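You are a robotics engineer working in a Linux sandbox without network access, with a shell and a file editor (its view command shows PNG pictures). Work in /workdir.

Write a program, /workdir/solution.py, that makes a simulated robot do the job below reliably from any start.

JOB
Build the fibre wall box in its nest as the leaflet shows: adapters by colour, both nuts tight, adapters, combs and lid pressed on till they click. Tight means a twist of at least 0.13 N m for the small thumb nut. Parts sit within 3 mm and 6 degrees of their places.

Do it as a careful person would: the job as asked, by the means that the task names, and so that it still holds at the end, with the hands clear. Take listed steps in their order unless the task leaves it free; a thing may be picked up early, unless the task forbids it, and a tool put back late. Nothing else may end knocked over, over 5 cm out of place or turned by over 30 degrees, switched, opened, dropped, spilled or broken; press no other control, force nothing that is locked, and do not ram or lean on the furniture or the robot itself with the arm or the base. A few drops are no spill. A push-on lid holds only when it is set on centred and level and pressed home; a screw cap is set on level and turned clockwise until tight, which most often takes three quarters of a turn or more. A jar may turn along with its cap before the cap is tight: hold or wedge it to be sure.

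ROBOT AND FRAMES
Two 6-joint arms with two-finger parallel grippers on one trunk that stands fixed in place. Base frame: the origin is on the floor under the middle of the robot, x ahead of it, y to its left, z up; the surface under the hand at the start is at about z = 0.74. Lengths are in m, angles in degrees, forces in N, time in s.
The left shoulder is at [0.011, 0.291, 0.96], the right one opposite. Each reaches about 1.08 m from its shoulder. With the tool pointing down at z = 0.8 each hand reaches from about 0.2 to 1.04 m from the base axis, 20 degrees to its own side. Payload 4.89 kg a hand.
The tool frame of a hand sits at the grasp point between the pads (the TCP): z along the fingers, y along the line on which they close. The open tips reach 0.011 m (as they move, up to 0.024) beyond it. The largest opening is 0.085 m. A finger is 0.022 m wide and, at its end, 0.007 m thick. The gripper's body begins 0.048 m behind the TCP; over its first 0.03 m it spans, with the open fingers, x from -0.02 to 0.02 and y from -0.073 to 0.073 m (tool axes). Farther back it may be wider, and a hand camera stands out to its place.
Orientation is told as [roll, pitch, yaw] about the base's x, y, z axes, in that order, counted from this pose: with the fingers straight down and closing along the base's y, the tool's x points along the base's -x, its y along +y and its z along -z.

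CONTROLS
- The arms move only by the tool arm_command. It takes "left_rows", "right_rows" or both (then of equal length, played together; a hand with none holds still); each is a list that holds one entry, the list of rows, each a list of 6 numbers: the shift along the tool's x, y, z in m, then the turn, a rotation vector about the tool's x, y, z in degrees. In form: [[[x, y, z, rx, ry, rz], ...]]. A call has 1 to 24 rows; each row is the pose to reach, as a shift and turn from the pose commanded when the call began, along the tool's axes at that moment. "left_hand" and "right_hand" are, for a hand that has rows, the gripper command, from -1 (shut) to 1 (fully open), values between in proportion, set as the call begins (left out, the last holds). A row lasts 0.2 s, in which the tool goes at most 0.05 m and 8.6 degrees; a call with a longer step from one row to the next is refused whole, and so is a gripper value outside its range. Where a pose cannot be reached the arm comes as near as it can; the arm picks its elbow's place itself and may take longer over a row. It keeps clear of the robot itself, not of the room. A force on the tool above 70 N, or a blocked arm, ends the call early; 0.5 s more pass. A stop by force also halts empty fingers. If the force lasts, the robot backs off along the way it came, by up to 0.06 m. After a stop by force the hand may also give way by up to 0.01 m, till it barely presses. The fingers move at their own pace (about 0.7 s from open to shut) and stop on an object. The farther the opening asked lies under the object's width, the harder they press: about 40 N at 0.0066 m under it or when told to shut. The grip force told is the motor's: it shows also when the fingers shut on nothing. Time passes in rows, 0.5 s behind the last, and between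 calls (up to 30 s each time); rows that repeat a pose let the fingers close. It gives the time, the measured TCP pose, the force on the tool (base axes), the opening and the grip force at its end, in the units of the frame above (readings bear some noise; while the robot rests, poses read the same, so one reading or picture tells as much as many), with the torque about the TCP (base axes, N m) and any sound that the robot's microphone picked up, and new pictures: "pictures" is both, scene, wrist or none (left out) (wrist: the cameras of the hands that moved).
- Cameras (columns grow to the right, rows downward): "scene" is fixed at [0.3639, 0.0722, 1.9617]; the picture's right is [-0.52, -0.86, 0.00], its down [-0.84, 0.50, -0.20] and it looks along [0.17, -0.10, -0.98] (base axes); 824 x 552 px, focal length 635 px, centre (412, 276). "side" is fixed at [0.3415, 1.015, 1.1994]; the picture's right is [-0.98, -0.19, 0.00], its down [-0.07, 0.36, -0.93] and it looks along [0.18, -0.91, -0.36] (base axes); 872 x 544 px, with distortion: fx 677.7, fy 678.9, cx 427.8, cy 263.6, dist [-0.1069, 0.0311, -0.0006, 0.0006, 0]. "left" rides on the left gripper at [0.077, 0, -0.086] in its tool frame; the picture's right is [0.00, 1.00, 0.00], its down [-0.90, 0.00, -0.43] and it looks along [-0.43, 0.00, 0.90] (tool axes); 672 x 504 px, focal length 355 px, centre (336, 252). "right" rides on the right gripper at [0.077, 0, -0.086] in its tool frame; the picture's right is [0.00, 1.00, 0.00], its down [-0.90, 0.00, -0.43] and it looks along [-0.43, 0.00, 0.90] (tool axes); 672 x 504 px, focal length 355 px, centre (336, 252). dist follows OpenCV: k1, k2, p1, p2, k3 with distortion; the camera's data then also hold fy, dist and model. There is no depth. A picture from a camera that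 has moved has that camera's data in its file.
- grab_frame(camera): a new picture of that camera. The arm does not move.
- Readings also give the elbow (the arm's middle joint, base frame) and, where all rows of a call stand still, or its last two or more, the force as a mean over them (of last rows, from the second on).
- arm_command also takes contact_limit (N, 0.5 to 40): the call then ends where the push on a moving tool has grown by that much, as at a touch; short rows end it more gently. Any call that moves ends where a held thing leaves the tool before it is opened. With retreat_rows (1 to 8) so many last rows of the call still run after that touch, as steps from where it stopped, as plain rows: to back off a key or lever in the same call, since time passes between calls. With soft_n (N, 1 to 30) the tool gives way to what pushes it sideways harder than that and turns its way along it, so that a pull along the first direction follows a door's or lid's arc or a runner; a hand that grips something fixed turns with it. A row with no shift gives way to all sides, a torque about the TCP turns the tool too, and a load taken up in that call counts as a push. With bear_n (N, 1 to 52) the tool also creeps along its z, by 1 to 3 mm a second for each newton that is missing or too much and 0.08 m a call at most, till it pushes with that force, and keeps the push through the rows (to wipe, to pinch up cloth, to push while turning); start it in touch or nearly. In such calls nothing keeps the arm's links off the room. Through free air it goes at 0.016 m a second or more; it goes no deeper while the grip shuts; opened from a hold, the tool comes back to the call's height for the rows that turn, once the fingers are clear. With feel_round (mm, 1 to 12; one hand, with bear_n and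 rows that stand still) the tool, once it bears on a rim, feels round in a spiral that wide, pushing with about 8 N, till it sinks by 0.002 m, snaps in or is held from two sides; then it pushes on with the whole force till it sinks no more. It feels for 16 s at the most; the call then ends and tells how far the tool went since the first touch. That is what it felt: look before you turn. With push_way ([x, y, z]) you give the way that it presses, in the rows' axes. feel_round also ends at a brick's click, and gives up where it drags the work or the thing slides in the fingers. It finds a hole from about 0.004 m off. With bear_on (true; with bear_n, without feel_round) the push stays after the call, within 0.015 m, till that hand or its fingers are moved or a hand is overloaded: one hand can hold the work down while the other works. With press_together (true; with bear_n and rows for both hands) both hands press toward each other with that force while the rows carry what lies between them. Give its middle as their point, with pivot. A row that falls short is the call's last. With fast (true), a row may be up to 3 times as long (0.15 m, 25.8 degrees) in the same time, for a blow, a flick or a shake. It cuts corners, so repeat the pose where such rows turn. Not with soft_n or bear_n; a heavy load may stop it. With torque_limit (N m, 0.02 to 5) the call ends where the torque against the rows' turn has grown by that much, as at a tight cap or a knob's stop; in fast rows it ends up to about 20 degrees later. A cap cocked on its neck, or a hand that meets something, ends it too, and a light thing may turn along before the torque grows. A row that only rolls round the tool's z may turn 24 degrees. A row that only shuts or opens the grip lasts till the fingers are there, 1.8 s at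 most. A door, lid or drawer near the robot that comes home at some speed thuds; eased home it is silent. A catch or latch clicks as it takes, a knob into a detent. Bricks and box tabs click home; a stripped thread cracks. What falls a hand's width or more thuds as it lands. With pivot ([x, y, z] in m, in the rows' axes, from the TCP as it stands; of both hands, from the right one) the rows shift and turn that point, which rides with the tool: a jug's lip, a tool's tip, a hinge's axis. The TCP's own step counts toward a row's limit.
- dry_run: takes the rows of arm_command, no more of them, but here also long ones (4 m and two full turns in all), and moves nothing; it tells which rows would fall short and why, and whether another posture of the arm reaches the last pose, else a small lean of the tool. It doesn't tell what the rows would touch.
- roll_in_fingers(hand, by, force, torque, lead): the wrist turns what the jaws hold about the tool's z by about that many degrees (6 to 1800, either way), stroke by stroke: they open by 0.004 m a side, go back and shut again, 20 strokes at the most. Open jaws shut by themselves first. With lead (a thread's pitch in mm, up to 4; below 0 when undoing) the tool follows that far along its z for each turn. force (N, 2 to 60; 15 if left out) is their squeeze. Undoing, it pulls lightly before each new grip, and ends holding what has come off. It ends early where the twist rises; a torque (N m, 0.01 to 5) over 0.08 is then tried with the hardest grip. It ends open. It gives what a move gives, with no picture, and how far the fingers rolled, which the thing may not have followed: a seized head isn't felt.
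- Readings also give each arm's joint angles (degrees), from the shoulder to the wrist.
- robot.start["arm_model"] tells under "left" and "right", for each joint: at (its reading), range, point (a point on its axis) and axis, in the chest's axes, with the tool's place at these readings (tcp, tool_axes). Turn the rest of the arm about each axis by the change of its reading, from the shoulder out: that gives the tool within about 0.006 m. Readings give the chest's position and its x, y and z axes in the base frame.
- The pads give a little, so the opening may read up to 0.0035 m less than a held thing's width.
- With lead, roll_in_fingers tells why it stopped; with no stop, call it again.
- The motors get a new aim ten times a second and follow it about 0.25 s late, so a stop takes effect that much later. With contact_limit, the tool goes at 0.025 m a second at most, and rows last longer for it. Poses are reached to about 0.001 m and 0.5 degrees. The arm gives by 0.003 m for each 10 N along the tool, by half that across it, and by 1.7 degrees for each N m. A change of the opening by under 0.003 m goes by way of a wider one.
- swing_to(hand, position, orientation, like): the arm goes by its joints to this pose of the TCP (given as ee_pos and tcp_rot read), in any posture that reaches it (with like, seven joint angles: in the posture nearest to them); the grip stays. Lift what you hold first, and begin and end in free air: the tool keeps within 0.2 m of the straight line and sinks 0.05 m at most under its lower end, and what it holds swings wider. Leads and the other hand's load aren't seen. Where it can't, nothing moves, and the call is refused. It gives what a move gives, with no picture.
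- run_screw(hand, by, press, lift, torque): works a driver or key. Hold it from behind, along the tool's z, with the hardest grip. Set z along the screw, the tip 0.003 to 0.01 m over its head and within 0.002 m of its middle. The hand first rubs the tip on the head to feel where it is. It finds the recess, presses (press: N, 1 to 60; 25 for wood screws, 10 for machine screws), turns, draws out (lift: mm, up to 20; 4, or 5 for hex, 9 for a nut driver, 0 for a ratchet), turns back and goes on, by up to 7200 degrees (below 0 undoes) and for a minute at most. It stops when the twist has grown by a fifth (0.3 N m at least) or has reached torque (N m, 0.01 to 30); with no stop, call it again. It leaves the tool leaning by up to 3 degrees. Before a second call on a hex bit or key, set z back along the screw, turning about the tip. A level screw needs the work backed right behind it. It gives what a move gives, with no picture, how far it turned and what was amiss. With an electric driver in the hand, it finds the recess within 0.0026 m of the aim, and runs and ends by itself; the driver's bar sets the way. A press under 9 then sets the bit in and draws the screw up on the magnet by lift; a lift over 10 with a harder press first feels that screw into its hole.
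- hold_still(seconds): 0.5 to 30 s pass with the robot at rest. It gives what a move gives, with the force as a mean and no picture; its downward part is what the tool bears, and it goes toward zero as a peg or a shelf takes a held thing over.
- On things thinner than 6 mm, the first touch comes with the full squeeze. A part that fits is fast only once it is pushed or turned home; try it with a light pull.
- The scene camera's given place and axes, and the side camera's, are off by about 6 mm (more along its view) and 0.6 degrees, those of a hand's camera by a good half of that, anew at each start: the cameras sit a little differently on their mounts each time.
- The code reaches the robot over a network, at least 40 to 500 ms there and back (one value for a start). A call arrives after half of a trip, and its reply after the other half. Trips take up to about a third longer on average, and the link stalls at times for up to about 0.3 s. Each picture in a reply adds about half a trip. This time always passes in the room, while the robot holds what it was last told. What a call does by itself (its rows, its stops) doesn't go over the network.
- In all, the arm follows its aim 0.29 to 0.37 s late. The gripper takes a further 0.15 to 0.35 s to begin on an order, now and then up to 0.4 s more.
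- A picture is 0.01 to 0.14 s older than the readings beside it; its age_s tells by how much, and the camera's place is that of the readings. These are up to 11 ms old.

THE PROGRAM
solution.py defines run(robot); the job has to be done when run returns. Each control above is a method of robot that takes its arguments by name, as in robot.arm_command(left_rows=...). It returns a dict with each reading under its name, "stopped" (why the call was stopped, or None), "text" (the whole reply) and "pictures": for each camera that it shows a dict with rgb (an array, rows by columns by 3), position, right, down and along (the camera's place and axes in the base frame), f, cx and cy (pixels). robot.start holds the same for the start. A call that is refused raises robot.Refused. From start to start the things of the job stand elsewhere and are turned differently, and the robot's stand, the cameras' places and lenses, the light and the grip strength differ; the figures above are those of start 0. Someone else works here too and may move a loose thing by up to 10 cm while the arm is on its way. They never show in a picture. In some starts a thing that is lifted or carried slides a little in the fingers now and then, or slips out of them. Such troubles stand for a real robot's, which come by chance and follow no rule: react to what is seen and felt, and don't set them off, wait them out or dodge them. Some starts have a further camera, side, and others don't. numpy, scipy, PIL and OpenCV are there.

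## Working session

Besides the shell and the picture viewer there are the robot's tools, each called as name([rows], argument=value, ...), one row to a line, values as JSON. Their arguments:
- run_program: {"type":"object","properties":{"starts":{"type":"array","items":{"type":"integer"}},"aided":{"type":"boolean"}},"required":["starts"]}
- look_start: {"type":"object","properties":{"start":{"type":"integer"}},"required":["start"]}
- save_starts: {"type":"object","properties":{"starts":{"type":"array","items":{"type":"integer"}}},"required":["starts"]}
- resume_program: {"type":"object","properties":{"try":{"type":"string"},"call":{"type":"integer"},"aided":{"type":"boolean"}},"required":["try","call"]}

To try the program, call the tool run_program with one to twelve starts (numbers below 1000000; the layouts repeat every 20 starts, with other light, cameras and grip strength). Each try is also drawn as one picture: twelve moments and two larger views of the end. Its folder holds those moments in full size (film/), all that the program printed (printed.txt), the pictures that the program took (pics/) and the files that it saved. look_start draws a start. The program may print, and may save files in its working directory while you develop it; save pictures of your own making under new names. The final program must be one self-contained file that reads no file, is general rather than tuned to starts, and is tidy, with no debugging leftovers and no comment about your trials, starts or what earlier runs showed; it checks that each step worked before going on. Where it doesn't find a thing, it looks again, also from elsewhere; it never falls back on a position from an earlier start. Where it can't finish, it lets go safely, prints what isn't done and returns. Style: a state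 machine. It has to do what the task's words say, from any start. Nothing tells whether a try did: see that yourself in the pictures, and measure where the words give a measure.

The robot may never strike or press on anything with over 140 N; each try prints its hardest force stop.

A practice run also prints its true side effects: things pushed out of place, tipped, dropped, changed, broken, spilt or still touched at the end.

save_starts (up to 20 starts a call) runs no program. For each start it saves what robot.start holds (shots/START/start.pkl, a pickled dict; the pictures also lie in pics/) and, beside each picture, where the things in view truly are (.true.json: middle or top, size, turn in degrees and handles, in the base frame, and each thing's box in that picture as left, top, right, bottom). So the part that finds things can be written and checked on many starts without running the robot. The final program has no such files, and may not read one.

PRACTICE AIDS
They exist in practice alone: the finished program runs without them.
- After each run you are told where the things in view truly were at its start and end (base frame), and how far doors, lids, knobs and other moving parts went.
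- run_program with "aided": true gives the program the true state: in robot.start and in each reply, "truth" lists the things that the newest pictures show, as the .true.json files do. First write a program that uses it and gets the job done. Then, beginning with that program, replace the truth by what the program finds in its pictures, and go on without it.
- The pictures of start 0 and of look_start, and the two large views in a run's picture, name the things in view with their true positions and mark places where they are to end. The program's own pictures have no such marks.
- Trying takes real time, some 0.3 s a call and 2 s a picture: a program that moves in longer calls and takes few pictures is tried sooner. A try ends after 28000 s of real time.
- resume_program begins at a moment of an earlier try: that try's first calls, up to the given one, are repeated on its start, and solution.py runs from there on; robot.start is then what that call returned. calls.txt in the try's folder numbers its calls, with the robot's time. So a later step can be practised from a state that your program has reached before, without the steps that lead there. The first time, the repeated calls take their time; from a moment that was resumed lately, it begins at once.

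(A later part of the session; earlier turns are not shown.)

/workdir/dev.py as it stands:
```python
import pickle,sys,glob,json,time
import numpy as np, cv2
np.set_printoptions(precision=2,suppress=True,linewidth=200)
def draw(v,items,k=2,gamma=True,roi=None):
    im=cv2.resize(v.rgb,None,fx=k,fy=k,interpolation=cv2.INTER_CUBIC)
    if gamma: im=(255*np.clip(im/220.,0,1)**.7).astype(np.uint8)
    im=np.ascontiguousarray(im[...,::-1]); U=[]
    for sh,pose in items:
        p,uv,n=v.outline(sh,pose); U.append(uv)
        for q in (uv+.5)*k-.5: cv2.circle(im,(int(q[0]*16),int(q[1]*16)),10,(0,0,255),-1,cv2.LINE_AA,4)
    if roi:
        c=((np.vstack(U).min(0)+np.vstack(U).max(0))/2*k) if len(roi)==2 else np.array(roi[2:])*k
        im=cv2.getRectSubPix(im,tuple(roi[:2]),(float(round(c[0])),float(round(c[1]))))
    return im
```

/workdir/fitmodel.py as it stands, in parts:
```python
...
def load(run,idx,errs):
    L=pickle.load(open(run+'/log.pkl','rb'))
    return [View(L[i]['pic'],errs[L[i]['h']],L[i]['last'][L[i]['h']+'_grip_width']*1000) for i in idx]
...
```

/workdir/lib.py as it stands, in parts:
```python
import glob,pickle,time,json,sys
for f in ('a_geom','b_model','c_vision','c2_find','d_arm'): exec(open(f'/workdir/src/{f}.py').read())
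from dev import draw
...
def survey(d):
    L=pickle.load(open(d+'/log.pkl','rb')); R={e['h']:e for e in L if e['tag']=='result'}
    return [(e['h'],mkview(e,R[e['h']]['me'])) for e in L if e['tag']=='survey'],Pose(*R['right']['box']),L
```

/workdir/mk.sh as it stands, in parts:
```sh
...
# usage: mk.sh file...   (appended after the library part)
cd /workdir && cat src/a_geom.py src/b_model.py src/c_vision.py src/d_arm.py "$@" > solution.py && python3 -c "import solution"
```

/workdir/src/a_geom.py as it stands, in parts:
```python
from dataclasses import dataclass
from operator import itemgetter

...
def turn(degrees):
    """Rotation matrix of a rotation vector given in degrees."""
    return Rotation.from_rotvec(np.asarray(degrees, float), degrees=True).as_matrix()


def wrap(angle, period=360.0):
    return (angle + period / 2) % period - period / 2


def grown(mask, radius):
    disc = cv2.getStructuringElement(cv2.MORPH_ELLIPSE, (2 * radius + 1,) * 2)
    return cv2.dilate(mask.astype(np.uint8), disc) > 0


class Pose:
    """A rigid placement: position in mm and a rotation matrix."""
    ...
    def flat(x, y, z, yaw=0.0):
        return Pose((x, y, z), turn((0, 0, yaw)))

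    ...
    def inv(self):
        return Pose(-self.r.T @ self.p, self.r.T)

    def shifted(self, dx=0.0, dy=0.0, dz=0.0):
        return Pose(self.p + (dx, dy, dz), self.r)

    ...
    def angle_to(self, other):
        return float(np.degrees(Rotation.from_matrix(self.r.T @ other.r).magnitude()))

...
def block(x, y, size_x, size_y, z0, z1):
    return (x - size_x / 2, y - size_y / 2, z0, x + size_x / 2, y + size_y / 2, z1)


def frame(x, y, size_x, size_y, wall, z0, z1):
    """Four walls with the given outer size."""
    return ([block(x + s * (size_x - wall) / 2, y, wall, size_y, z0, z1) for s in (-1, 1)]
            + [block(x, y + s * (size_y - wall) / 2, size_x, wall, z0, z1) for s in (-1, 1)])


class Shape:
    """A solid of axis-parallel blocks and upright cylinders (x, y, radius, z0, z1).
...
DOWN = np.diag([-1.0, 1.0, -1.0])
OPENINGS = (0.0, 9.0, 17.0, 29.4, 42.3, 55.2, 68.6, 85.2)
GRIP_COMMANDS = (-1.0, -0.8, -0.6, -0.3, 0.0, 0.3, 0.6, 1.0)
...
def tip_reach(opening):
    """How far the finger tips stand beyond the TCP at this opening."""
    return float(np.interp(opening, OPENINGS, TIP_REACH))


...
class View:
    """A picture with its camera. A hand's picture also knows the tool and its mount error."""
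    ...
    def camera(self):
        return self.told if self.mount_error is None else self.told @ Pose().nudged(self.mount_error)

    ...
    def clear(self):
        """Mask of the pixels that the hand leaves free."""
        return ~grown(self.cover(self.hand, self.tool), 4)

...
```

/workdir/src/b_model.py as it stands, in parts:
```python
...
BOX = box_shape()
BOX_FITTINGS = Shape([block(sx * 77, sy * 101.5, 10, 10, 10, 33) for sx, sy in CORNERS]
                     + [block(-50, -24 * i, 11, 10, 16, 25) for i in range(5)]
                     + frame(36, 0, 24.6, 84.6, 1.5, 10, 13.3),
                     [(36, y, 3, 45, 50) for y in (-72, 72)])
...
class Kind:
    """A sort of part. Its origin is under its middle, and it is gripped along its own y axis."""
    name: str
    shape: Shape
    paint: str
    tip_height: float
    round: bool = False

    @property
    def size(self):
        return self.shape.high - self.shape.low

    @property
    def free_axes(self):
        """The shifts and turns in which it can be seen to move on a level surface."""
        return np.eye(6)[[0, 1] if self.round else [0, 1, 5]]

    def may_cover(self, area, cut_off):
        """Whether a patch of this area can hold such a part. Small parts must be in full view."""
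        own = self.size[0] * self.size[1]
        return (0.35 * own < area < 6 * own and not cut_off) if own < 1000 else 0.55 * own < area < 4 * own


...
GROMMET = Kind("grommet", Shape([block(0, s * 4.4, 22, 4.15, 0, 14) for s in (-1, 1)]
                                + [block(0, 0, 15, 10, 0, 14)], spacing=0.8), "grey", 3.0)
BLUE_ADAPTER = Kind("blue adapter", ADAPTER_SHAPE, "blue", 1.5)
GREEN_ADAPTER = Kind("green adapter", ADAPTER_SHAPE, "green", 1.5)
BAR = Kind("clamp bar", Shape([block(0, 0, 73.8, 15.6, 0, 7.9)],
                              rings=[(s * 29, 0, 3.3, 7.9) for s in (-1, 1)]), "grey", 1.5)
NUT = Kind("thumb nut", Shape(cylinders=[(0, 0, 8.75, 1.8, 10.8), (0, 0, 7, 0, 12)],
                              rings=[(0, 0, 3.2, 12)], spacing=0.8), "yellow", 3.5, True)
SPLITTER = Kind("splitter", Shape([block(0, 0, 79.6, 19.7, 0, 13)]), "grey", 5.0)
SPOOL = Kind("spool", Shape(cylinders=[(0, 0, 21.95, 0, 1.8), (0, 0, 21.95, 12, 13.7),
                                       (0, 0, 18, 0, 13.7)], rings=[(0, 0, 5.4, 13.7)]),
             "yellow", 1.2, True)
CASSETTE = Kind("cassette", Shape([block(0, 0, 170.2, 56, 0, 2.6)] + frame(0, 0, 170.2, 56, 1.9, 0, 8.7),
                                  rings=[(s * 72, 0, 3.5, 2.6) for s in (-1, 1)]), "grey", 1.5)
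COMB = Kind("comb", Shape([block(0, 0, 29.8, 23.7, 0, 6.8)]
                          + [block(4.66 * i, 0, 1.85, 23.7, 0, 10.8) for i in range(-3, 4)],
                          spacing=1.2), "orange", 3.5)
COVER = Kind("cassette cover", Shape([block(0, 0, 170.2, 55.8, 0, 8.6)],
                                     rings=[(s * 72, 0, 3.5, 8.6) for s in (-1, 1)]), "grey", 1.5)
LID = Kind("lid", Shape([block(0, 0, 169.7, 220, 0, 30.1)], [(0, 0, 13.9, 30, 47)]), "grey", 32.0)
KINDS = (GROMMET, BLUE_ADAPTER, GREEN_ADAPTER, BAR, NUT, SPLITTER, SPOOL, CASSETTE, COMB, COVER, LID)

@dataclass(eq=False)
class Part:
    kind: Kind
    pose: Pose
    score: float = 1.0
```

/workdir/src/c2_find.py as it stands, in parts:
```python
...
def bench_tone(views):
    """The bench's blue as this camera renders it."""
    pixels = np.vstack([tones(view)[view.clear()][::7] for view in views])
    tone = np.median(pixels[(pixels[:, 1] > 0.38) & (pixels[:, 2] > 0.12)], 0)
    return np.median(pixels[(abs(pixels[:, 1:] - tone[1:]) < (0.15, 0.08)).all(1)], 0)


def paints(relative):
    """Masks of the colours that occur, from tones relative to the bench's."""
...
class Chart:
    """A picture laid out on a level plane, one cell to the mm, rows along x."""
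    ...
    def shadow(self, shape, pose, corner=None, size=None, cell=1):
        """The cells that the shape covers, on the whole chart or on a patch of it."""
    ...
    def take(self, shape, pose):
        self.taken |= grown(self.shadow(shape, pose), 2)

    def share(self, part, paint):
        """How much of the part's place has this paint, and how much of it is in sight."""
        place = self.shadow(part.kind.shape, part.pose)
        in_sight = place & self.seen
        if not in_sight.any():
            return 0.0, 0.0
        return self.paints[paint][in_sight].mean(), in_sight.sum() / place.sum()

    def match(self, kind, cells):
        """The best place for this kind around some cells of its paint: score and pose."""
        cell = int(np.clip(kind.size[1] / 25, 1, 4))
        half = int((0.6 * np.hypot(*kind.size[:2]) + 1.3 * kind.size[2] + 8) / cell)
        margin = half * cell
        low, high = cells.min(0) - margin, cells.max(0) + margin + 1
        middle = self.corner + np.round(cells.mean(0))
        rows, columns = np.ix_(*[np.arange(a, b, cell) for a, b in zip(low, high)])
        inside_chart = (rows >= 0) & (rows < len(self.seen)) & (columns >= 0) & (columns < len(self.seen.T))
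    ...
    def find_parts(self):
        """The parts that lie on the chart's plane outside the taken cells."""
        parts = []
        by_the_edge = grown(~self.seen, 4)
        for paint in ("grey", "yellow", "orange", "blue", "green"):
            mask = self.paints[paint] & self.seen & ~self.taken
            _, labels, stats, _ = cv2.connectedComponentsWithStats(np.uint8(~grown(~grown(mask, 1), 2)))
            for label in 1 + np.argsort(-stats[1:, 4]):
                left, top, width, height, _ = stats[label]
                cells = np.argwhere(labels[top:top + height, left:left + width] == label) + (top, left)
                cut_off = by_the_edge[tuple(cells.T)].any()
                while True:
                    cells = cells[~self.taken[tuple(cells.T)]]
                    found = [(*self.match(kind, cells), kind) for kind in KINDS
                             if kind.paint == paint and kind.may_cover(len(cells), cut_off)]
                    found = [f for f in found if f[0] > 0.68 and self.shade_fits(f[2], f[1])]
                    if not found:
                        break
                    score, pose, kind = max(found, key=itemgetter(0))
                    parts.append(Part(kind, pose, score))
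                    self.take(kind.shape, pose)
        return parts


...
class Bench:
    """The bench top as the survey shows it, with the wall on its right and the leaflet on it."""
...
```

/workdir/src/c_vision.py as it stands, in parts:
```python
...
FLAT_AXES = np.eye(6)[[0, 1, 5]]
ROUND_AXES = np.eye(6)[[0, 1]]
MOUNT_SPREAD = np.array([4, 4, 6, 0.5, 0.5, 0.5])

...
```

```bash
cd /workdir && python3 - <<'EOF'
s=open('src/b_model.py').read()
s=s.replace('''    round: bool = False
''','''    round: bool = False
    knob: float = 0.0
    flange: float = 0.0
''')
s=s.replace('ADAPTER_SHAPE, "blue", 1.5)','ADAPTER_SHAPE, "blue", 1.5, flange=3.0)').replace('ADAPTER_SHAPE, "green", 1.5)','ADAPTER_SHAPE, "green", 1.5, flange=3.0)')
s=s.replace('''LID = Kind("lid", Shape([block(0, 0, 169.7, 220, 0, 30.1)], [(0, 0, 13.9, 30, 47)]), "grey", 32.0)''','''LID = Kind("lid", Shape([block(0, 0, 169.7, 220, 0, 30.1)], [(0, 0, 13.9, 30, 47)]), "grey", 32.0,
           knob=27.8)''')
s=s[:s.index("@dataclass(eq=False)\nclass Part")]+'''@dataclass(eq=False)
class Part:
    kind: Kind
    pose: Pose
    seen_from: float = 0.0

    def covers(self, other):
        """Whether the other part's middle lies on this one's ground."""
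        return bool((abs(self.pose.inv()(other.pose.p)[:2]) < self.kind.size[:2] / 2 + 2).all())


@dataclass(frozen=True)
class Step:
    """One part of the leaflet: its seat in the box, and how far above it the guides begin."""
    name: str
    kind: Kind
    seat: Pose
    entry: float
    click_force: float = 0.0


STEPS = (
    [Step(f"grommet {i + 1}", GROMMET, Pose.flat(-83.5, y, 10, 90), 14) for i, y in enumerate((42, 76))]
    + [Step(f"{kind.name} {i % 2 + 1}", kind, Pose.flat(-50, -12 - 24 * i, 16, 90), 10, 24)
       for i, kind in enumerate((BLUE_ADAPTER, BLUE_ADAPTER, GREEN_ADAPTER, GREEN_ADAPTER))]
    + [Step("clamp bar", BAR, Pose.flat(-50, 59, 16, 90), 19)]
    + [Step(f"thumb nut {i + 1}", NUT, Pose.flat(-50, y, 24, 0), 11) for i, y in enumerate((30, 88))]
    + [Step("splitter", SPLITTER, Pose.flat(36, 0, 10.2, 90), 7)]
    + [Step(f"spool {i + 1}", SPOOL, Pose.flat(36, y, 10, 90), 40) for i, y in enumerate((72, -72))]
    + [Step("cassette", CASSETTE, Pose.flat(36, 0, 25.2, 90), 25)]
    + [Step(f"comb {i + 1}", COMB, Pose.flat(36, y, 28.2, 0), 6, 24) for i, y in enumerate((28, -28))]
    + [Step("cassette cover", COVER, Pose.flat(36, 0, 34.1, 90), 16),
       Step("lid", LID, Pose.flat(0, 0, 23.3, 0), 28, 55)])
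'''
open('src/b_model.py','w').write(s)
s=open('src/c2_find.py').read()
s=s.replace('''                    score, pose, kind = max(found, key=itemgetter(0))
                    parts.append(Part(kind, pose, score))''','''                    _, pose, kind = max(found, key=itemgetter(0))
                    parts.append(Part(kind, pose, np.linalg.norm(pose.p - self.eye)))''')
a=s.index("    def share("); b=s.index("    def match(")
s=s[:a]+'''    def lacks(self, part):
        """Whether bare bench shows where this part should be."""
        place = ~grown(~self.shadow(part.kind.shape, part.pose), 3)
        bare = np.sum(place & self.seen & self.paints["bench"])
        return bare > min(max(0.3 * place.sum(), 10), 900)

'''+s[b:]
open('src/c2_find.py','w').write(s)
s=open('src/c_vision.py').read()
s=s.replace("ROUND_AXES = np.eye(6)[[0, 1]]\n","")
open('src/c_vision.py','w').write(s)
EOF
cat > src/d_arm.py <<'EOF'


# ---------------------------------------------------------------- the arms

ARM_REACH = 806.0
ROLL_LIMIT = 165.0
WALL_GAP = 75.0
NEWTON_PER_MM = 2.1


class Setback(Exception):
    """Something went wrong that a new look and a new attempt may put right."""


class Impasse(Exception):
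    """The job can't go on."""


def tool_pose(position, yaw, lean=(0.0, 0.0)):
    """The tool pointing down at this yaw, then leant by a rotation vector about base x and y."""
    return Pose(position, turn((lean[0], lean[1], 0)) @ turn((0, 0, yaw)) @ DOWN)


def lean_of(tool):
    axis = np.cross((0, 0, -1), tool.r[:, 2])[:2]
    size = np.linalg.norm(axis)
    return axis * np.degrees(np.arcsin(min(size, 1.0))) / max(size, 1e-9)


def poses_of(course):
    """Tool poses of a course: rows of position, yaw and lean."""
    return [tool_pose(c[:3], c[3], c[4:]) for c in course]


def eased(course, stride):
    """The poses of the rows that run along a course, starting and ending gently."""
    steps = np.diff(course, axis=0)
    run = np.r_[0, np.cumsum(np.maximum(np.linalg.norm(steps[:, :3], axis=1) / stride,
                                        np.linalg.norm(steps[:, 3:], axis=1) / 7.8))]
    count = 1
    while True:
        paces = np.minimum(np.minimum(1 + np.arange(count), count - np.arange(count)) / 3, 1)
        if paces.sum() >= run[-1]:
            break
        count += 1
    marks = np.cumsum(paces) / paces.sum() * run[-1]
    return poses_of(np.stack([np.interp(marks, run, column) for column in np.transpose(course)], 1))


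class Arm:
    """One arm with its gripper and camera. Poses are in mm, in the base frame.

    aim is the pose last commanded, tool the measured one, box the box as this arm's camera saw it.
    """

    def __init__(self, robot, name):
        self.robot, self.name = robot, name
        self.side = 1 if name == "left" else -1
        self.foot = (np.array(robot.start["arm_model"][name]["point"][0])
                     + robot.start["chest position"]) * 1000
        self.rest = tool_pose((440, 430 if self.side > 0 else -330, 1020), 0)
        self.mount_error = np.zeros(6)
        self.box = self.bench_tone = None
        self.read(robot.start)
        self.aim = self.tool

    def read(self, reply):
        self.reply = reply
        angles = reply[self.name + "_tcp_rot"]
        self.tool = Pose(np.array(reply[self.name + "_ee_pos"]) * 1000,
                         Rotation.from_euler("xyz", angles, degrees=True).as_matrix() @ DOWN)
        self.opening = reply[self.name + "_grip_width"] * 1000
        self.force = np.array(reply.get(self.name + "_mean force", reply[self.name + "_wrist_force"]))
        self.twist = reply[self.name + "_torque"][2]
        self.heard = str(reply.get("heard") or "")

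    def posture(self, tool):
        """Heading of the arm's plane, the forearm's end and the wrist's roll for a tool pose."""
        wrist = tool.p - 242 * tool.r[:, 2] - self.foot
        offset = -134.0 * self.side
        heading = np.arctan2(wrist[1], wrist[0]) - np.arcsin(offset / max(np.hypot(*wrist[:2]), 135))
        across = np.array([-np.sin(heading), np.cos(heading), 0])
        outward = np.cross(tool.r[:, 2], across)
        outward /= np.linalg.norm(outward)
        forearm_end = self.foot + wrist - 100 * outward - offset * across
        back = -tool.r[:, 0]
        roll = np.arctan2(-np.cross(outward, back) @ tool.r[:, 2], outward @ back)
        return np.degrees(heading), forearm_end, np.degrees(roll)

    def leeway(self, tool, wall_y):
        """By how many mm the pose is within reach and keeps the forearm off the wall."""
        _, forearm_end, roll = self.posture(tool)
        stretch = np.linalg.norm(forearm_end - self.foot)
        return min(stretch - 250, ARM_REACH - stretch, 5 * (ROLL_LIMIT - abs(roll)),
                   forearm_end[1] - wall_y - WALL_GAP, self.side * tool.p[1] + 220)

    def coordinates(self, tool):
        """Position, unwrapped yaw and lean: the coordinates in which the tool moves straight."""
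        lean = lean_of(tool)
        yaw = Pose(r=turn((-lean[0], -lean[1], 0)) @ tool.r).yaw
        heading = self.posture(tool)[0]
        return np.r_[tool.p, heading + wrap(yaw - heading), lean]

    def send(self, poses, opening=None, **options):
        """One arm_command through these poses. Returns why it stopped, or None."""
        back = self.aim.inv()
        rows = []
        for pose in poses:
            step = back @ pose
            rows.append([float(v) for v in
                         np.r_[step.p / 1000, Rotation.from_matrix(step.r).as_rotvec(degrees=True)]])
        options[self.name + "_rows"] = [rows]
        if opening is not None:
            options[self.name + "_hand"] = float(np.interp(opening, OPENINGS, GRIP_COMMANDS))
        self.read(self.robot.arm_command(**options))
        self.aim = self.tool if self.reply["stopped"] else poses[-1]
        return self.reply["stopped"]

    def follow(self, poses, opening=None):
        """Goes through free air along these poses."""
        for i in range(0, len(poses), 24):
            stopped = self.send(poses[i:i + 24], opening)
            if stopped:
                raise Setback(stopped)

    def move(self, target, opening=None, stride=45.0):
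        self.follow(eased([self.coordinates(self.aim), self.coordinates(target)], stride), opening)

    def rise(self, height):
        self.move(self.aim.shifted(dz=height))

    def lower(self, z, limit, pace=2.5):
        """Goes straight down to this height, or until it meets something. Returns why it stopped."""
        start = self.aim
        heights = np.linspace(start.p[2], z, int(abs(start.p[2] - z) / pace) + 2)[1:]
        poses = [start.shifted(dz=h - start.p[2]) for h in heights]
        for i in range(0, len(poses), 21):
            part = poses[i:i + 21]
            stopped = self.send(part + part[-1:] * 2, contact_limit=limit)
            if stopped:
                return stopped
        return None

    def grip(self, opening, **options):
        self.send([self.aim], opening, **options)

    def look(self):
        """A picture from rest in free air. Also keeps the aim in step with the measured pose."""
        self.send([self.aim], pictures="wrist")
        drift = self.tool.p - self.aim.p
        if np.linalg.norm(drift) > 1.6 or self.tool.angle_to(self.aim) > 0.8:
            self.aim = self.tool
        else:
            self.aim = self.aim.shifted(*0.4 * drift)
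        return self.view()

    def view(self):
        return View(self.reply["pictures"][self.name], self.mount_error, self.opening, self.tool)
EOF
cat > src/e_plan.py <<'EOF'


# ---------------------------------------------------------------- what stands where

class Scene:
    """The bench with the box, the parts fitted in it and the loose parts."""

    def __init__(self, box, bench):
        self.box, self.bench = box, bench
        self.loose, self.fitted, self.last_seen = [], [], {}
        x, y = np.indices(np.array(Bench.CELLS) * Bench.CELL) + Bench.CORNER[:, None, None]
        self.surroundings = np.float32(np.where(y < bench.wall_y, 1000, 0))
        if bench.leaflet:
            self.surroundings += bench.leaflet.heights(x, y)

    def assembly(self, box):
        """Shapes and poses of the box and of what is fitted in it."""
        return [(BOX, box), (BOX_FITTINGS, box)] + [(s.kind.shape, box @ s.seat) for s in self.fitted]

    def update(self, chart):
        """Takes in the loose parts that the chart shows and forgets those that it shows gone."""
        for shape, pose in self.assembly(self.box):
            chart.take(shape, pose)
        if self.bench.leaflet:
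            chart.take(self.bench.leaflet, self.bench.leaflet.pose)
        for part in [p for p in self.loose if chart.lacks(p)]:
            self.forget(part)
        for new in chart.find_parts():
            rivals = [p for p in self.loose if p.covers(new) or new.covers(p)]
            if not self.bench.holds(new.pose.p[None])[0] or any(self.outranks(p, new) for p in rivals):
                continue
            self.loose = [p for p in self.loose if p not in rivals] + [new]

    @staticmethod
    def outranks(old, new):
        if old.kind is new.kind:
            return old.seen_from < 0.8 * new.seen_from and np.linalg.norm(old.pose.p - new.pose.p) < 5
        return old.kind.size[0] > 2 * new.kind.size[0] and old.kind.paint == new.kind.paint

    def forget(self, part):
        self.loose.remove(part)
        self.last_seen[part.kind] = part.pose.p

    def parts(self, kind):
        return [p for p in self.loose if p.kind is kind]


class Relief:
    """The height of everything in the scene over each mm of the bench, widened by a margin."""

    def __init__(self, scene, margin, without=None):
        things = scene.assembly(scene.box) + [(p.kind.shape, p.pose) for p in scene.loose if p is not without]
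        self.z = scene.box.p[2]
        heights = np.zeros_like(scene.surroundings)
        for hull in sorted((pose(h) for shape, pose in things for h in shape.hulls), key=lambda h: h[:, 2].max()):
            cells = np.int32(np.round((hull[:, :2] - Bench.CORNER)[:, ::-1] * 8))
            cv2.fillConvexPoly(heights, cv2.convexHull(cells), float(hull[:, 2].max() - self.z), shift=3)
        disc = cv2.getStructuringElement(cv2.MORPH_ELLIPSE, (2 * margin + 1,) * 2)
        self.heights = cv2.dilate(np.maximum(heights, scene.surroundings), disc)

    def depth(self, points, floor=0.0):
        """How deep the deepest of these points lies in something; below zero if all are clear."""
        cells = np.clip(np.int32(np.round(points[:, :2] - Bench.CORNER)), 0, np.array(self.heights.shape) - 1)
        return float((np.maximum(self.heights[tuple(cells.T)], floor) + self.z - points[:, 2]).max())


@cache
def hand_points(opening, width):
    """Points on the underside of the hand, for fingers that close from opening to width."""
    tip, half = tip_reach(width), opening / 2
    points = [(x, y, -70) for x in (55, 78, 100) for y in (0, 16, 32)]
    points += [(x, y, -42) for x in (-20, 0, 20) for y in (30, 45, 60, 73)]
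    points += [(x, y, tip - up) for x in np.linspace(-11, 11, 7) for up in (0, 8, 20)
               for y in np.linspace(width / 2, half + 7.5, 5)]
    points += [(x, half + out, tip - up) for x in (-7.5, 0, 7.5) for out, up in ((11, 6), (15, 14), (22, 36))]
    for radius, z in ((48, -80), (60, -160), (75, -230), (75, -300)):
        points += [(radius * np.cos(a), radius * np.sin(a), z) for a in np.linspace(0, np.pi, 9)]
    return np.vstack([points, np.array(points) * (1, -1, 1)])


@cache
def underside(kind):
    x, y = [np.linspace(-size / 2, size / 2, int(size / 8) + 2) for size in kind.size[:2]]
    return np.array([(a, b, 0) for a in x for b in y])


# ---------------------------------------------------------------- planning

@dataclass(frozen=True)
class Grip:
    """A way to hold a kind of part. A plain one is good for fitting it; others only for moving it."""
    cost: float
    yaw: float
    offset: float
    lean: float
    lift: float
    width: float
    opening: float
    plain: bool

    def tool_in_part(self, kind):
        axes = turn((0, -self.lean, 0)) @ DOWN
        tips = np.array([self.offset + 0.22 * self.lean, 0,
                         kind.tip_height + self.lift + 11 * abs(np.sin(np.radians(self.lean)))])
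        return Pose.flat(0, 0, 0, self.yaw) @ Pose(tips - axes[:, 2] * tip_reach(self.width), axes)


@cache
def grips(kind):
    """All ways to hold this kind, the best first."""
    length, width, height = kind.size
    if kind.round or kind.knob:
        holds = [(0.01 * (yaw % 90), yaw, 0, kind.knob or width, True) for yaw in range(0, 360, 15)]
    else:
        def offsets(size):
            return np.linspace(-1, 1, 9 if size > 60 else 5) * min(0.42 * size, 62)

        holds = [(25 * abs(x) / length, yaw, x, width, x == 0) for yaw in (0, 180) for x in offsets(length)]
        if kind.flange:
            holds += [(9, yaw, x, 12.4, False) for yaw in (90, 270) for x in (-13.5, 13.5)]
        elif length < 80:
            holds += [(3 + length / 10 + 25 * abs(y) / width, yaw, y, length, False)
                      for yaw in (90, 270) for y in offsets(width)]
    found = []
    for cost, yaw, offset, across, square in holds:
        for lean in (0, -8, 8, -15, 15, -22, 22, -30, 30):
            for lift in (0, 2.5, 5):
                for play, risk in ((14, 0), (9, 1.5), (5, 5), (3, 12)):
                    if height - kind.tip_height - lift > 2 and across + play < OPENINGS[-1] + 4:
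                        plain = square and lean == 0 and lift == 0
                        found.append(Grip(cost + 0.35 * abs(lean) + 0.6 * lift ** 2 + risk + 12 * (not plain),
                                          yaw, offset, lean, lift, across, min(across + play, OPENINGS[-1]), plain))
    return sorted(found, key=lambda grip: grip.cost)


@dataclass
class Grasp:
    """A grip on one part by one arm. It is direct if the arm can go on to fit the part."""
    cost: float
    arm: Arm
    part: Part
    grip: Grip
    tool: Pose
    direct: bool


def in_hand(kind, grip):
    """The part's pose in the tool frame. A round part counts as turned with the hand."""
    held = grip.tool_in_part(kind).inv()
    return held @ Pose.flat(0, 0, 0, grip.yaw) if kind.round else held


def seat_pose(scene, arm, step, held):
    """The tool pose that puts a part, held like this, in its seat. None if out of reach."""
    poses = [arm.box @ step.seat @ Pose.flat(0, 0, 0, yaw) @ held.inv() for yaw in (0, 180)]
    poses = [pose for pose in poses if arm.leeway(pose, scene.bench.wall_y) > 5]
    return min(poses, key=lambda pose: abs(arm.posture(pose)[2]), default=None)


def plan_grasp(scene, arms, step, part, relief):
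    """The best grasp of this part, or None. The first of the arms is preferred."""
    best = None
    for grip in grips(part.kind):
        if best and grip.cost > best.cost:
            break
        tool = part.pose @ grip.tool_in_part(part.kind)
        points = tool(hand_points(grip.opening, grip.width))
        if relief.depth(points) > -0.5:
            continue
        crowding = sum(relief.depth(points + (dx, dy, 0)) > -0.5 for dx in (-2, 2) for dy in (-2, 2))
        for order, arm in enumerate(arms):
            leeway = min(arm.leeway(pose, scene.bench.wall_y) for pose in (tool, tool.shifted(dz=80)))
            if leeway < 0:
                continue
            direct = grip.plain and seat_pose(scene, arm, step, in_hand(part.kind, grip)) is not None
            turning = abs(arm.coordinates(tool)[3] - arm.coordinates(arm.aim)[3])
            cost = (grip.cost + 12 * (grip.plain and not direct) + 3 * min(crowding, 1) + 2 * order
                    + 0.15 * max(0, 20 - leeway) + 0.006 * (turning + abs(arm.posture(tool)[2])))
            if best is None or cost < best.cost:
                best = Grasp(cost, arm, part, grip, tool, direct)
    return best


def plan_spare_place(scene, arms, step, held):
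    """A tool pose that lays the held part on free bench, from where it can be fitted directly."""
    arm, kind = arms[0], step.kind
    now = arm.tool @ held
    wide, narrow = Relief(scene, 24), Relief(scene, 1)
    spots = [scene.box((x, y, 0)) for x in range(-280, 81, 20) for y in range(-340, 421, 20)]
    spots.sort(key=lambda spot: np.linalg.norm(spot - now.p))
    for spot in spots:
        for swing in (0, 45, -45, 90, -90):
            place = Pose.flat(*spot, now.yaw + swing)
            ground = place(underside(kind))
            tool = place @ held.inv()
            if (spot[0] > 400 and wide.depth(ground) < 0.1 and arm.leeway(tool, scene.bench.wall_y) > 10
                    and scene.bench.holds(np.vstack([ground + (d, d, 0) for d in (-30, 30)])).all()
                    and any(a.leeway(tool_pose(tool.p, 0), scene.bench.wall_y) > 25 for a in arms)):
                grasp = plan_grasp(scene, arms, step, Part(kind, place), narrow)
                if grasp and grasp.direct and grasp.cost < 5:
                    return tool
                break
    return None


def plan_route(scene, arm, goal, points, floor):
    """The rows of a way to the goal that keeps these tool points over everything, or None."""
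    relief = Relief(scene, 10)
    start, end = arm.coordinates(arm.aim), arm.coordinates(goal)
    back = min(start[0], end[0], scene.box.p[0])
    detours = ([], [(back, start[1], start)], [(back, end[1], end)],
               [(back - 60, start[1], start), (back - 60, end[1], end)])
    best = (np.inf, None)
    for detour in detours:
        corners = [start] + [np.r_[x, y, like[2:]] for x, y, like in detour] + [end]
        course = np.vstack([np.linspace(a, b, 2 + int(max(np.abs(b - a)[[0, 1, 3]]) / 8))
                            for a, b in zip(corners, corners[1:])])
        needed = course[:, 2] + [relief.depth(pose(points), floor) + 10 for pose in poses_of(course)]
        run = np.r_[0, np.cumsum(np.linalg.norm(np.diff(course[:, :2], axis=0), axis=1))]
        hump = np.minimum(np.maximum.accumulate(needed), np.maximum.accumulate(needed[::-1])[::-1])
        ends = np.maximum(hump[[0, -1]], (start[2], end[2]))
        hump[[0, -1]] = ends
        course[:, 2] = (hump[None] - 0.6 * abs(run[:, None] - run[None])).max(1)
        cost = run[-1] + 4 * course[:, 2].max()
        if cost < best[0] and all(arm.leeway(pose, scene.bench.wall_y) > -8 for pose in poses_of(course)):
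            best = (cost, course)
        if best[1] is not None and needed.max() < scene.box.p[2] + 140:
            break
    if best[1] is None:
        return None
    course = best[1]
    legs = [([start, course[0]], 30), (course, 45), ([course[-1], end], 30)]
    return [pose for leg, stride in legs if np.ptp(leg, axis=0).max() > 0.05
            for pose in eased(np.array(leg), stride)] or [goal]
EOF
sed -i 's/^from operator import itemgetter/from enum import Enum, auto\nfrom functools import cache\nfrom operator import itemgetter/' src/a_geom.py
sed -i "s/'c2_find','d_arm')/'c2_find','d_arm','e_plan')/" lib.py
cat > t7.py <<'EOF'
from lib import *
class R: pass
for d in sorted(glob.glob('runs/008_*')):
    V,box,L=survey(d); s=int(d.split('start')[1]); r=R(); r.start=pickle.load(open(f'shots/{s%20}/start.pkl','rb'))
    arms=[Arm(r,'right'),Arm(r,'left')]
    for a in arms: a.box=box; a.aim=a.rest
    tone={h:bench_tone([v for g,v in V if g==h]) for h in('left','right')}
    C=[Chart(v,tone[h],box.p[2]) for h,v in V]; sc=Scene(box,Bench(C,box))
    for c in C: sc.update(c)
    print(s,len(sc.loose),[k.name for k in KINDS if len(sc.parts(k))!=sum(t.kind is k for t in STEPS)])
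    t0=time.time()
    for st in STEPS:
        G=[plan_grasp(sc,arms,st,p,Relief(sc,1,p)) for p in sc.parts(st.kind)]
        if not any(G): print('  NONE',st.name); continue
        g=min(filter(None,G),key=lambda g:g.cost); a=g.arm; held=in_hand(st.kind,g.grip)
        if arms[0] is not a: arms[0].aim=arms[0].rest; arms.reverse()
        ok=plan_route(sc,a,g.tool.shifted(dz=45),hand_points(g.grip.opening,g.grip.opening),50)
        sc.forget(g.part); a.aim=a.tool=g.tool
        T=seat_pose(sc,a,st,held) if g.direct else plan_spare_place(sc,arms,st,held)
        rt=T and plan_route(sc,a,T.shifted(dz=st.entry+10),np.vstack([hand_points(g.grip.width,g.grip.width),held(underside(st.kind))]),14)
        if g.cost>4 or not ok or not rt: q=g.grip; print('  ',st.name,a.name,round(g.cost,1),g.part.pose.p[:2],'yaw',q.yaw,'off',round(q.offset),'lean',q.lean,'lift',q.lift,'play',round(q.opening-q.width),g.direct,T and (T@held).p[:2].round(),ok and len(ok),rt and (len(rt),round(max(p.p[2] for p in rt))))
        sc.fitted.append(st); a.aim=a.tool=(T or g.tool).shifted(dz=50)
    print('  time',round(time.time()-t0))
EOF
python3 t7.py
```

```text
21 17 []
   spool 2 right 16.4 [ 758. -464.] yaw 90 off 0 lean -8 lift 0 play 14 False [ 757. -345.] 16 (8, 815)
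   cassette cover left 4.5 [845.  27.] yaw 180 off 0 lean 0 lift 0 play 9 True [733.  -5.] 18 (8, 822)
  time 6
23 17 []
   grommet 2 right 25.1 [ 796. -455.] yaw 0 off 0 lean -30 lift 0 play 14 False [ 788. -295.] 17 (9, 793)
   splitter right 19.0 [ 549. -410.] yaw 0 off 0 lean -8 lift 0 play 14 False [ 548. -295.] 19 (9, 794)
   cassette cover left 21.0 [903.   6.] yaw 180 off 0 lean 15 lift 0 play 14 False [ 807. -175.] 20 (11, 821)
  time 8
24 17 []
   blue adapter 2 right 21.5 [ 776. -157.] yaw 90 off -14 lean 0 lift 0 play 14 False [ 767. -185.] 8 (6, 790)
   spool 2 right 16.3 [ 876. -459.] yaw 90 off 0 lean -8 lift 0 play 14 False [ 747. -345.] 16 (9, 814)
   cassette cover right 21.2 [911. -52.] yaw 0 off 0 lean 15 lift 0 play 14 False [ 827. -205.] 17 (17, 805)
  time 8
26 17 []
   grommet 1 right 15.9 [627.  43.] yaw 0 off 0 lean 0 lift 0 play 3 True [664.  88.] 16 (6, 801)
   grommet 2 right 18.2 [ 616. -415.] yaw 0 off 0 lean -15 lift 0 play 14 False [ 527. -294.] 16 (11, 794)
   cassette cover right 20.3 [896. -17.] yaw 0 off 0 lean 15 lift 0 play 14 False [ 827. -135.] 16 (17, 807)
  time 7
27 16 ['lid']
   green adapter 1 right 15.5 [ 679. -458.] yaw 0 off 0 lean -8 lift 0 play 14 False [ 628. -345.] 14 (9, 791)
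   green adapter 2 right 20.6 [ 705. -143.] yaw 0 off -5 lean -8 lift 0 play 14 False [ 708. -185.] 10 (7, 791)
   spool 2 right 15.5 [ 818. -454.] yaw 90 off 0 lean -8 lift 0 play 14 False [ 808. -345.] 16 (8, 815)
   cassette right 17.2 [ 978. -326.] yaw 180 off 0 lean 8 lift 0 play 9 False [ 828. -324.] 18 (9, 798)
   cassette cover right 15.3 [ 890. -138.] yaw 180 off 16 lean 0 lift 0 play 14 False [ 828. -204.] 15 (17, 805)
  NONE lid
  time 9
29 16 ['lid']
   green adapter 2 right 21.8 [ 804. -147.] yaw 90 off -14 lean 0 lift 0 play 14 False [ 797. -185.] 8 (7, 790)
   splitter right 27.8 [ 803. -520.] yaw 0 off 0 lean -30 lift 0 play 14 False [ 697. -345.] 14 (11, 795)
   spool 1 right 12.3 [ 857. -263.] yaw 0 off 0 lean 0 lift 0 play 14 False [ 717. -185.] 12 (9, 813)
   cassette cover right 27.6 [937. -91.] yaw 0 off -62 lean 15 lift 0 play 14 False [ 877. -205.] 16 (17, 799)
  NONE lid
  time 24
32 17 []
   green adapter 2 right 21.5 [725. -96.] yaw 90 off -14 lean 0 lift 0 play 14 False [ 648. -135.] 8 (8, 792)
   clamp bar left 17.9 [389. 304.] yaw 180 off 0 lean -8 lift 0 play 14 False [426. 265.] 14 (6, 796)
   spool 2 right 20.2 [ 648. -426.] yaw 285 off 0 lean 15 lift 0 play 14 False [ 648. -295.] 17 (9, 815)
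  time 9
34 17 []
   grommet 2 right 16.6 [ 803. -399.] yaw 0 off 0 lean -8 lift 0 play 14 False [ 726. -294.] 16 (8, 792)
   cassette right 17.8 [ 976. -282.] yaw 180 off 0 lean 8 lift 0 play 14 False [ 826. -275.] 21 (9, 797)
   comb 2 right 19.8 [ 691. -435.] yaw 180 off 0 lean 15 lift 0 play 14 False [ 686. -294.] 16 (10, 793)
   cassette cover right 21.7 [912.  -5.] yaw 180 off 0 lean -22 lift 0 play 14 False [ 826. -155.] 13 (18, 817)
  time 7
38 16 ['lid']
   blue adapter 2 right 5.3 [ 784. -164.] yaw 180 off 0 lean 0 lift 0 play 9 True [747. -41.] 18 (19, 802)
   spool 1 right 14.8 [ 603. -449.] yaw 0 off 0 lean 0 lift 0 play 14 False [ 597. -205.] 16 (11, 813)
   spool 2 right 14.8 [ 947. -205.] yaw 0 off 0 lean 8 lift 0 play 14 False [ 877. -205.] 13 (7, 815)
   cassette right 20.3 [1031. -314.] yaw 0 off 0 lean 22 lift 0 play 14 False [ 877. -305.] 10 (9, 799)
   cassette cover right 51.1 [932.  -6.] yaw 0 off -16 lean 30 lift 5 play 5 False [ 877. -205.] 15 (18, 815)
  NONE lid
  time 21
```

```bash
cd /workdir; ls; cat mk.sh; wc -l src/*
```

```text
ba0.py
boxP.pkl
boxP2.pkl
colstat.py
crops.py
dev.py
ex
fit2.py
fit3.py
fitmodel.py
lib.py
mk.sh
ortho.py
pics
reach.py
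runs
sh.py
shots
solution.py
src
start0
t1.py
t2.py
t3.py
t4.py
t5.py
t6.py
t7.py
tri.py
v
#!/bin/bash
# usage: mk.sh file...   (appended after the library part)
cd /workdir && cat src/a_geom.py src/b_model.py src/c_vision.py src/d_arm.py "$@" > solution.py && python3 -c "import solution"
  310 src/a_geom.py
  119 src/b_model.py
  183 src/c2_find.py
  118 src/c_vision.py
  158 src/d_arm.py
  234 src/e_plan.py
 1122 total
```

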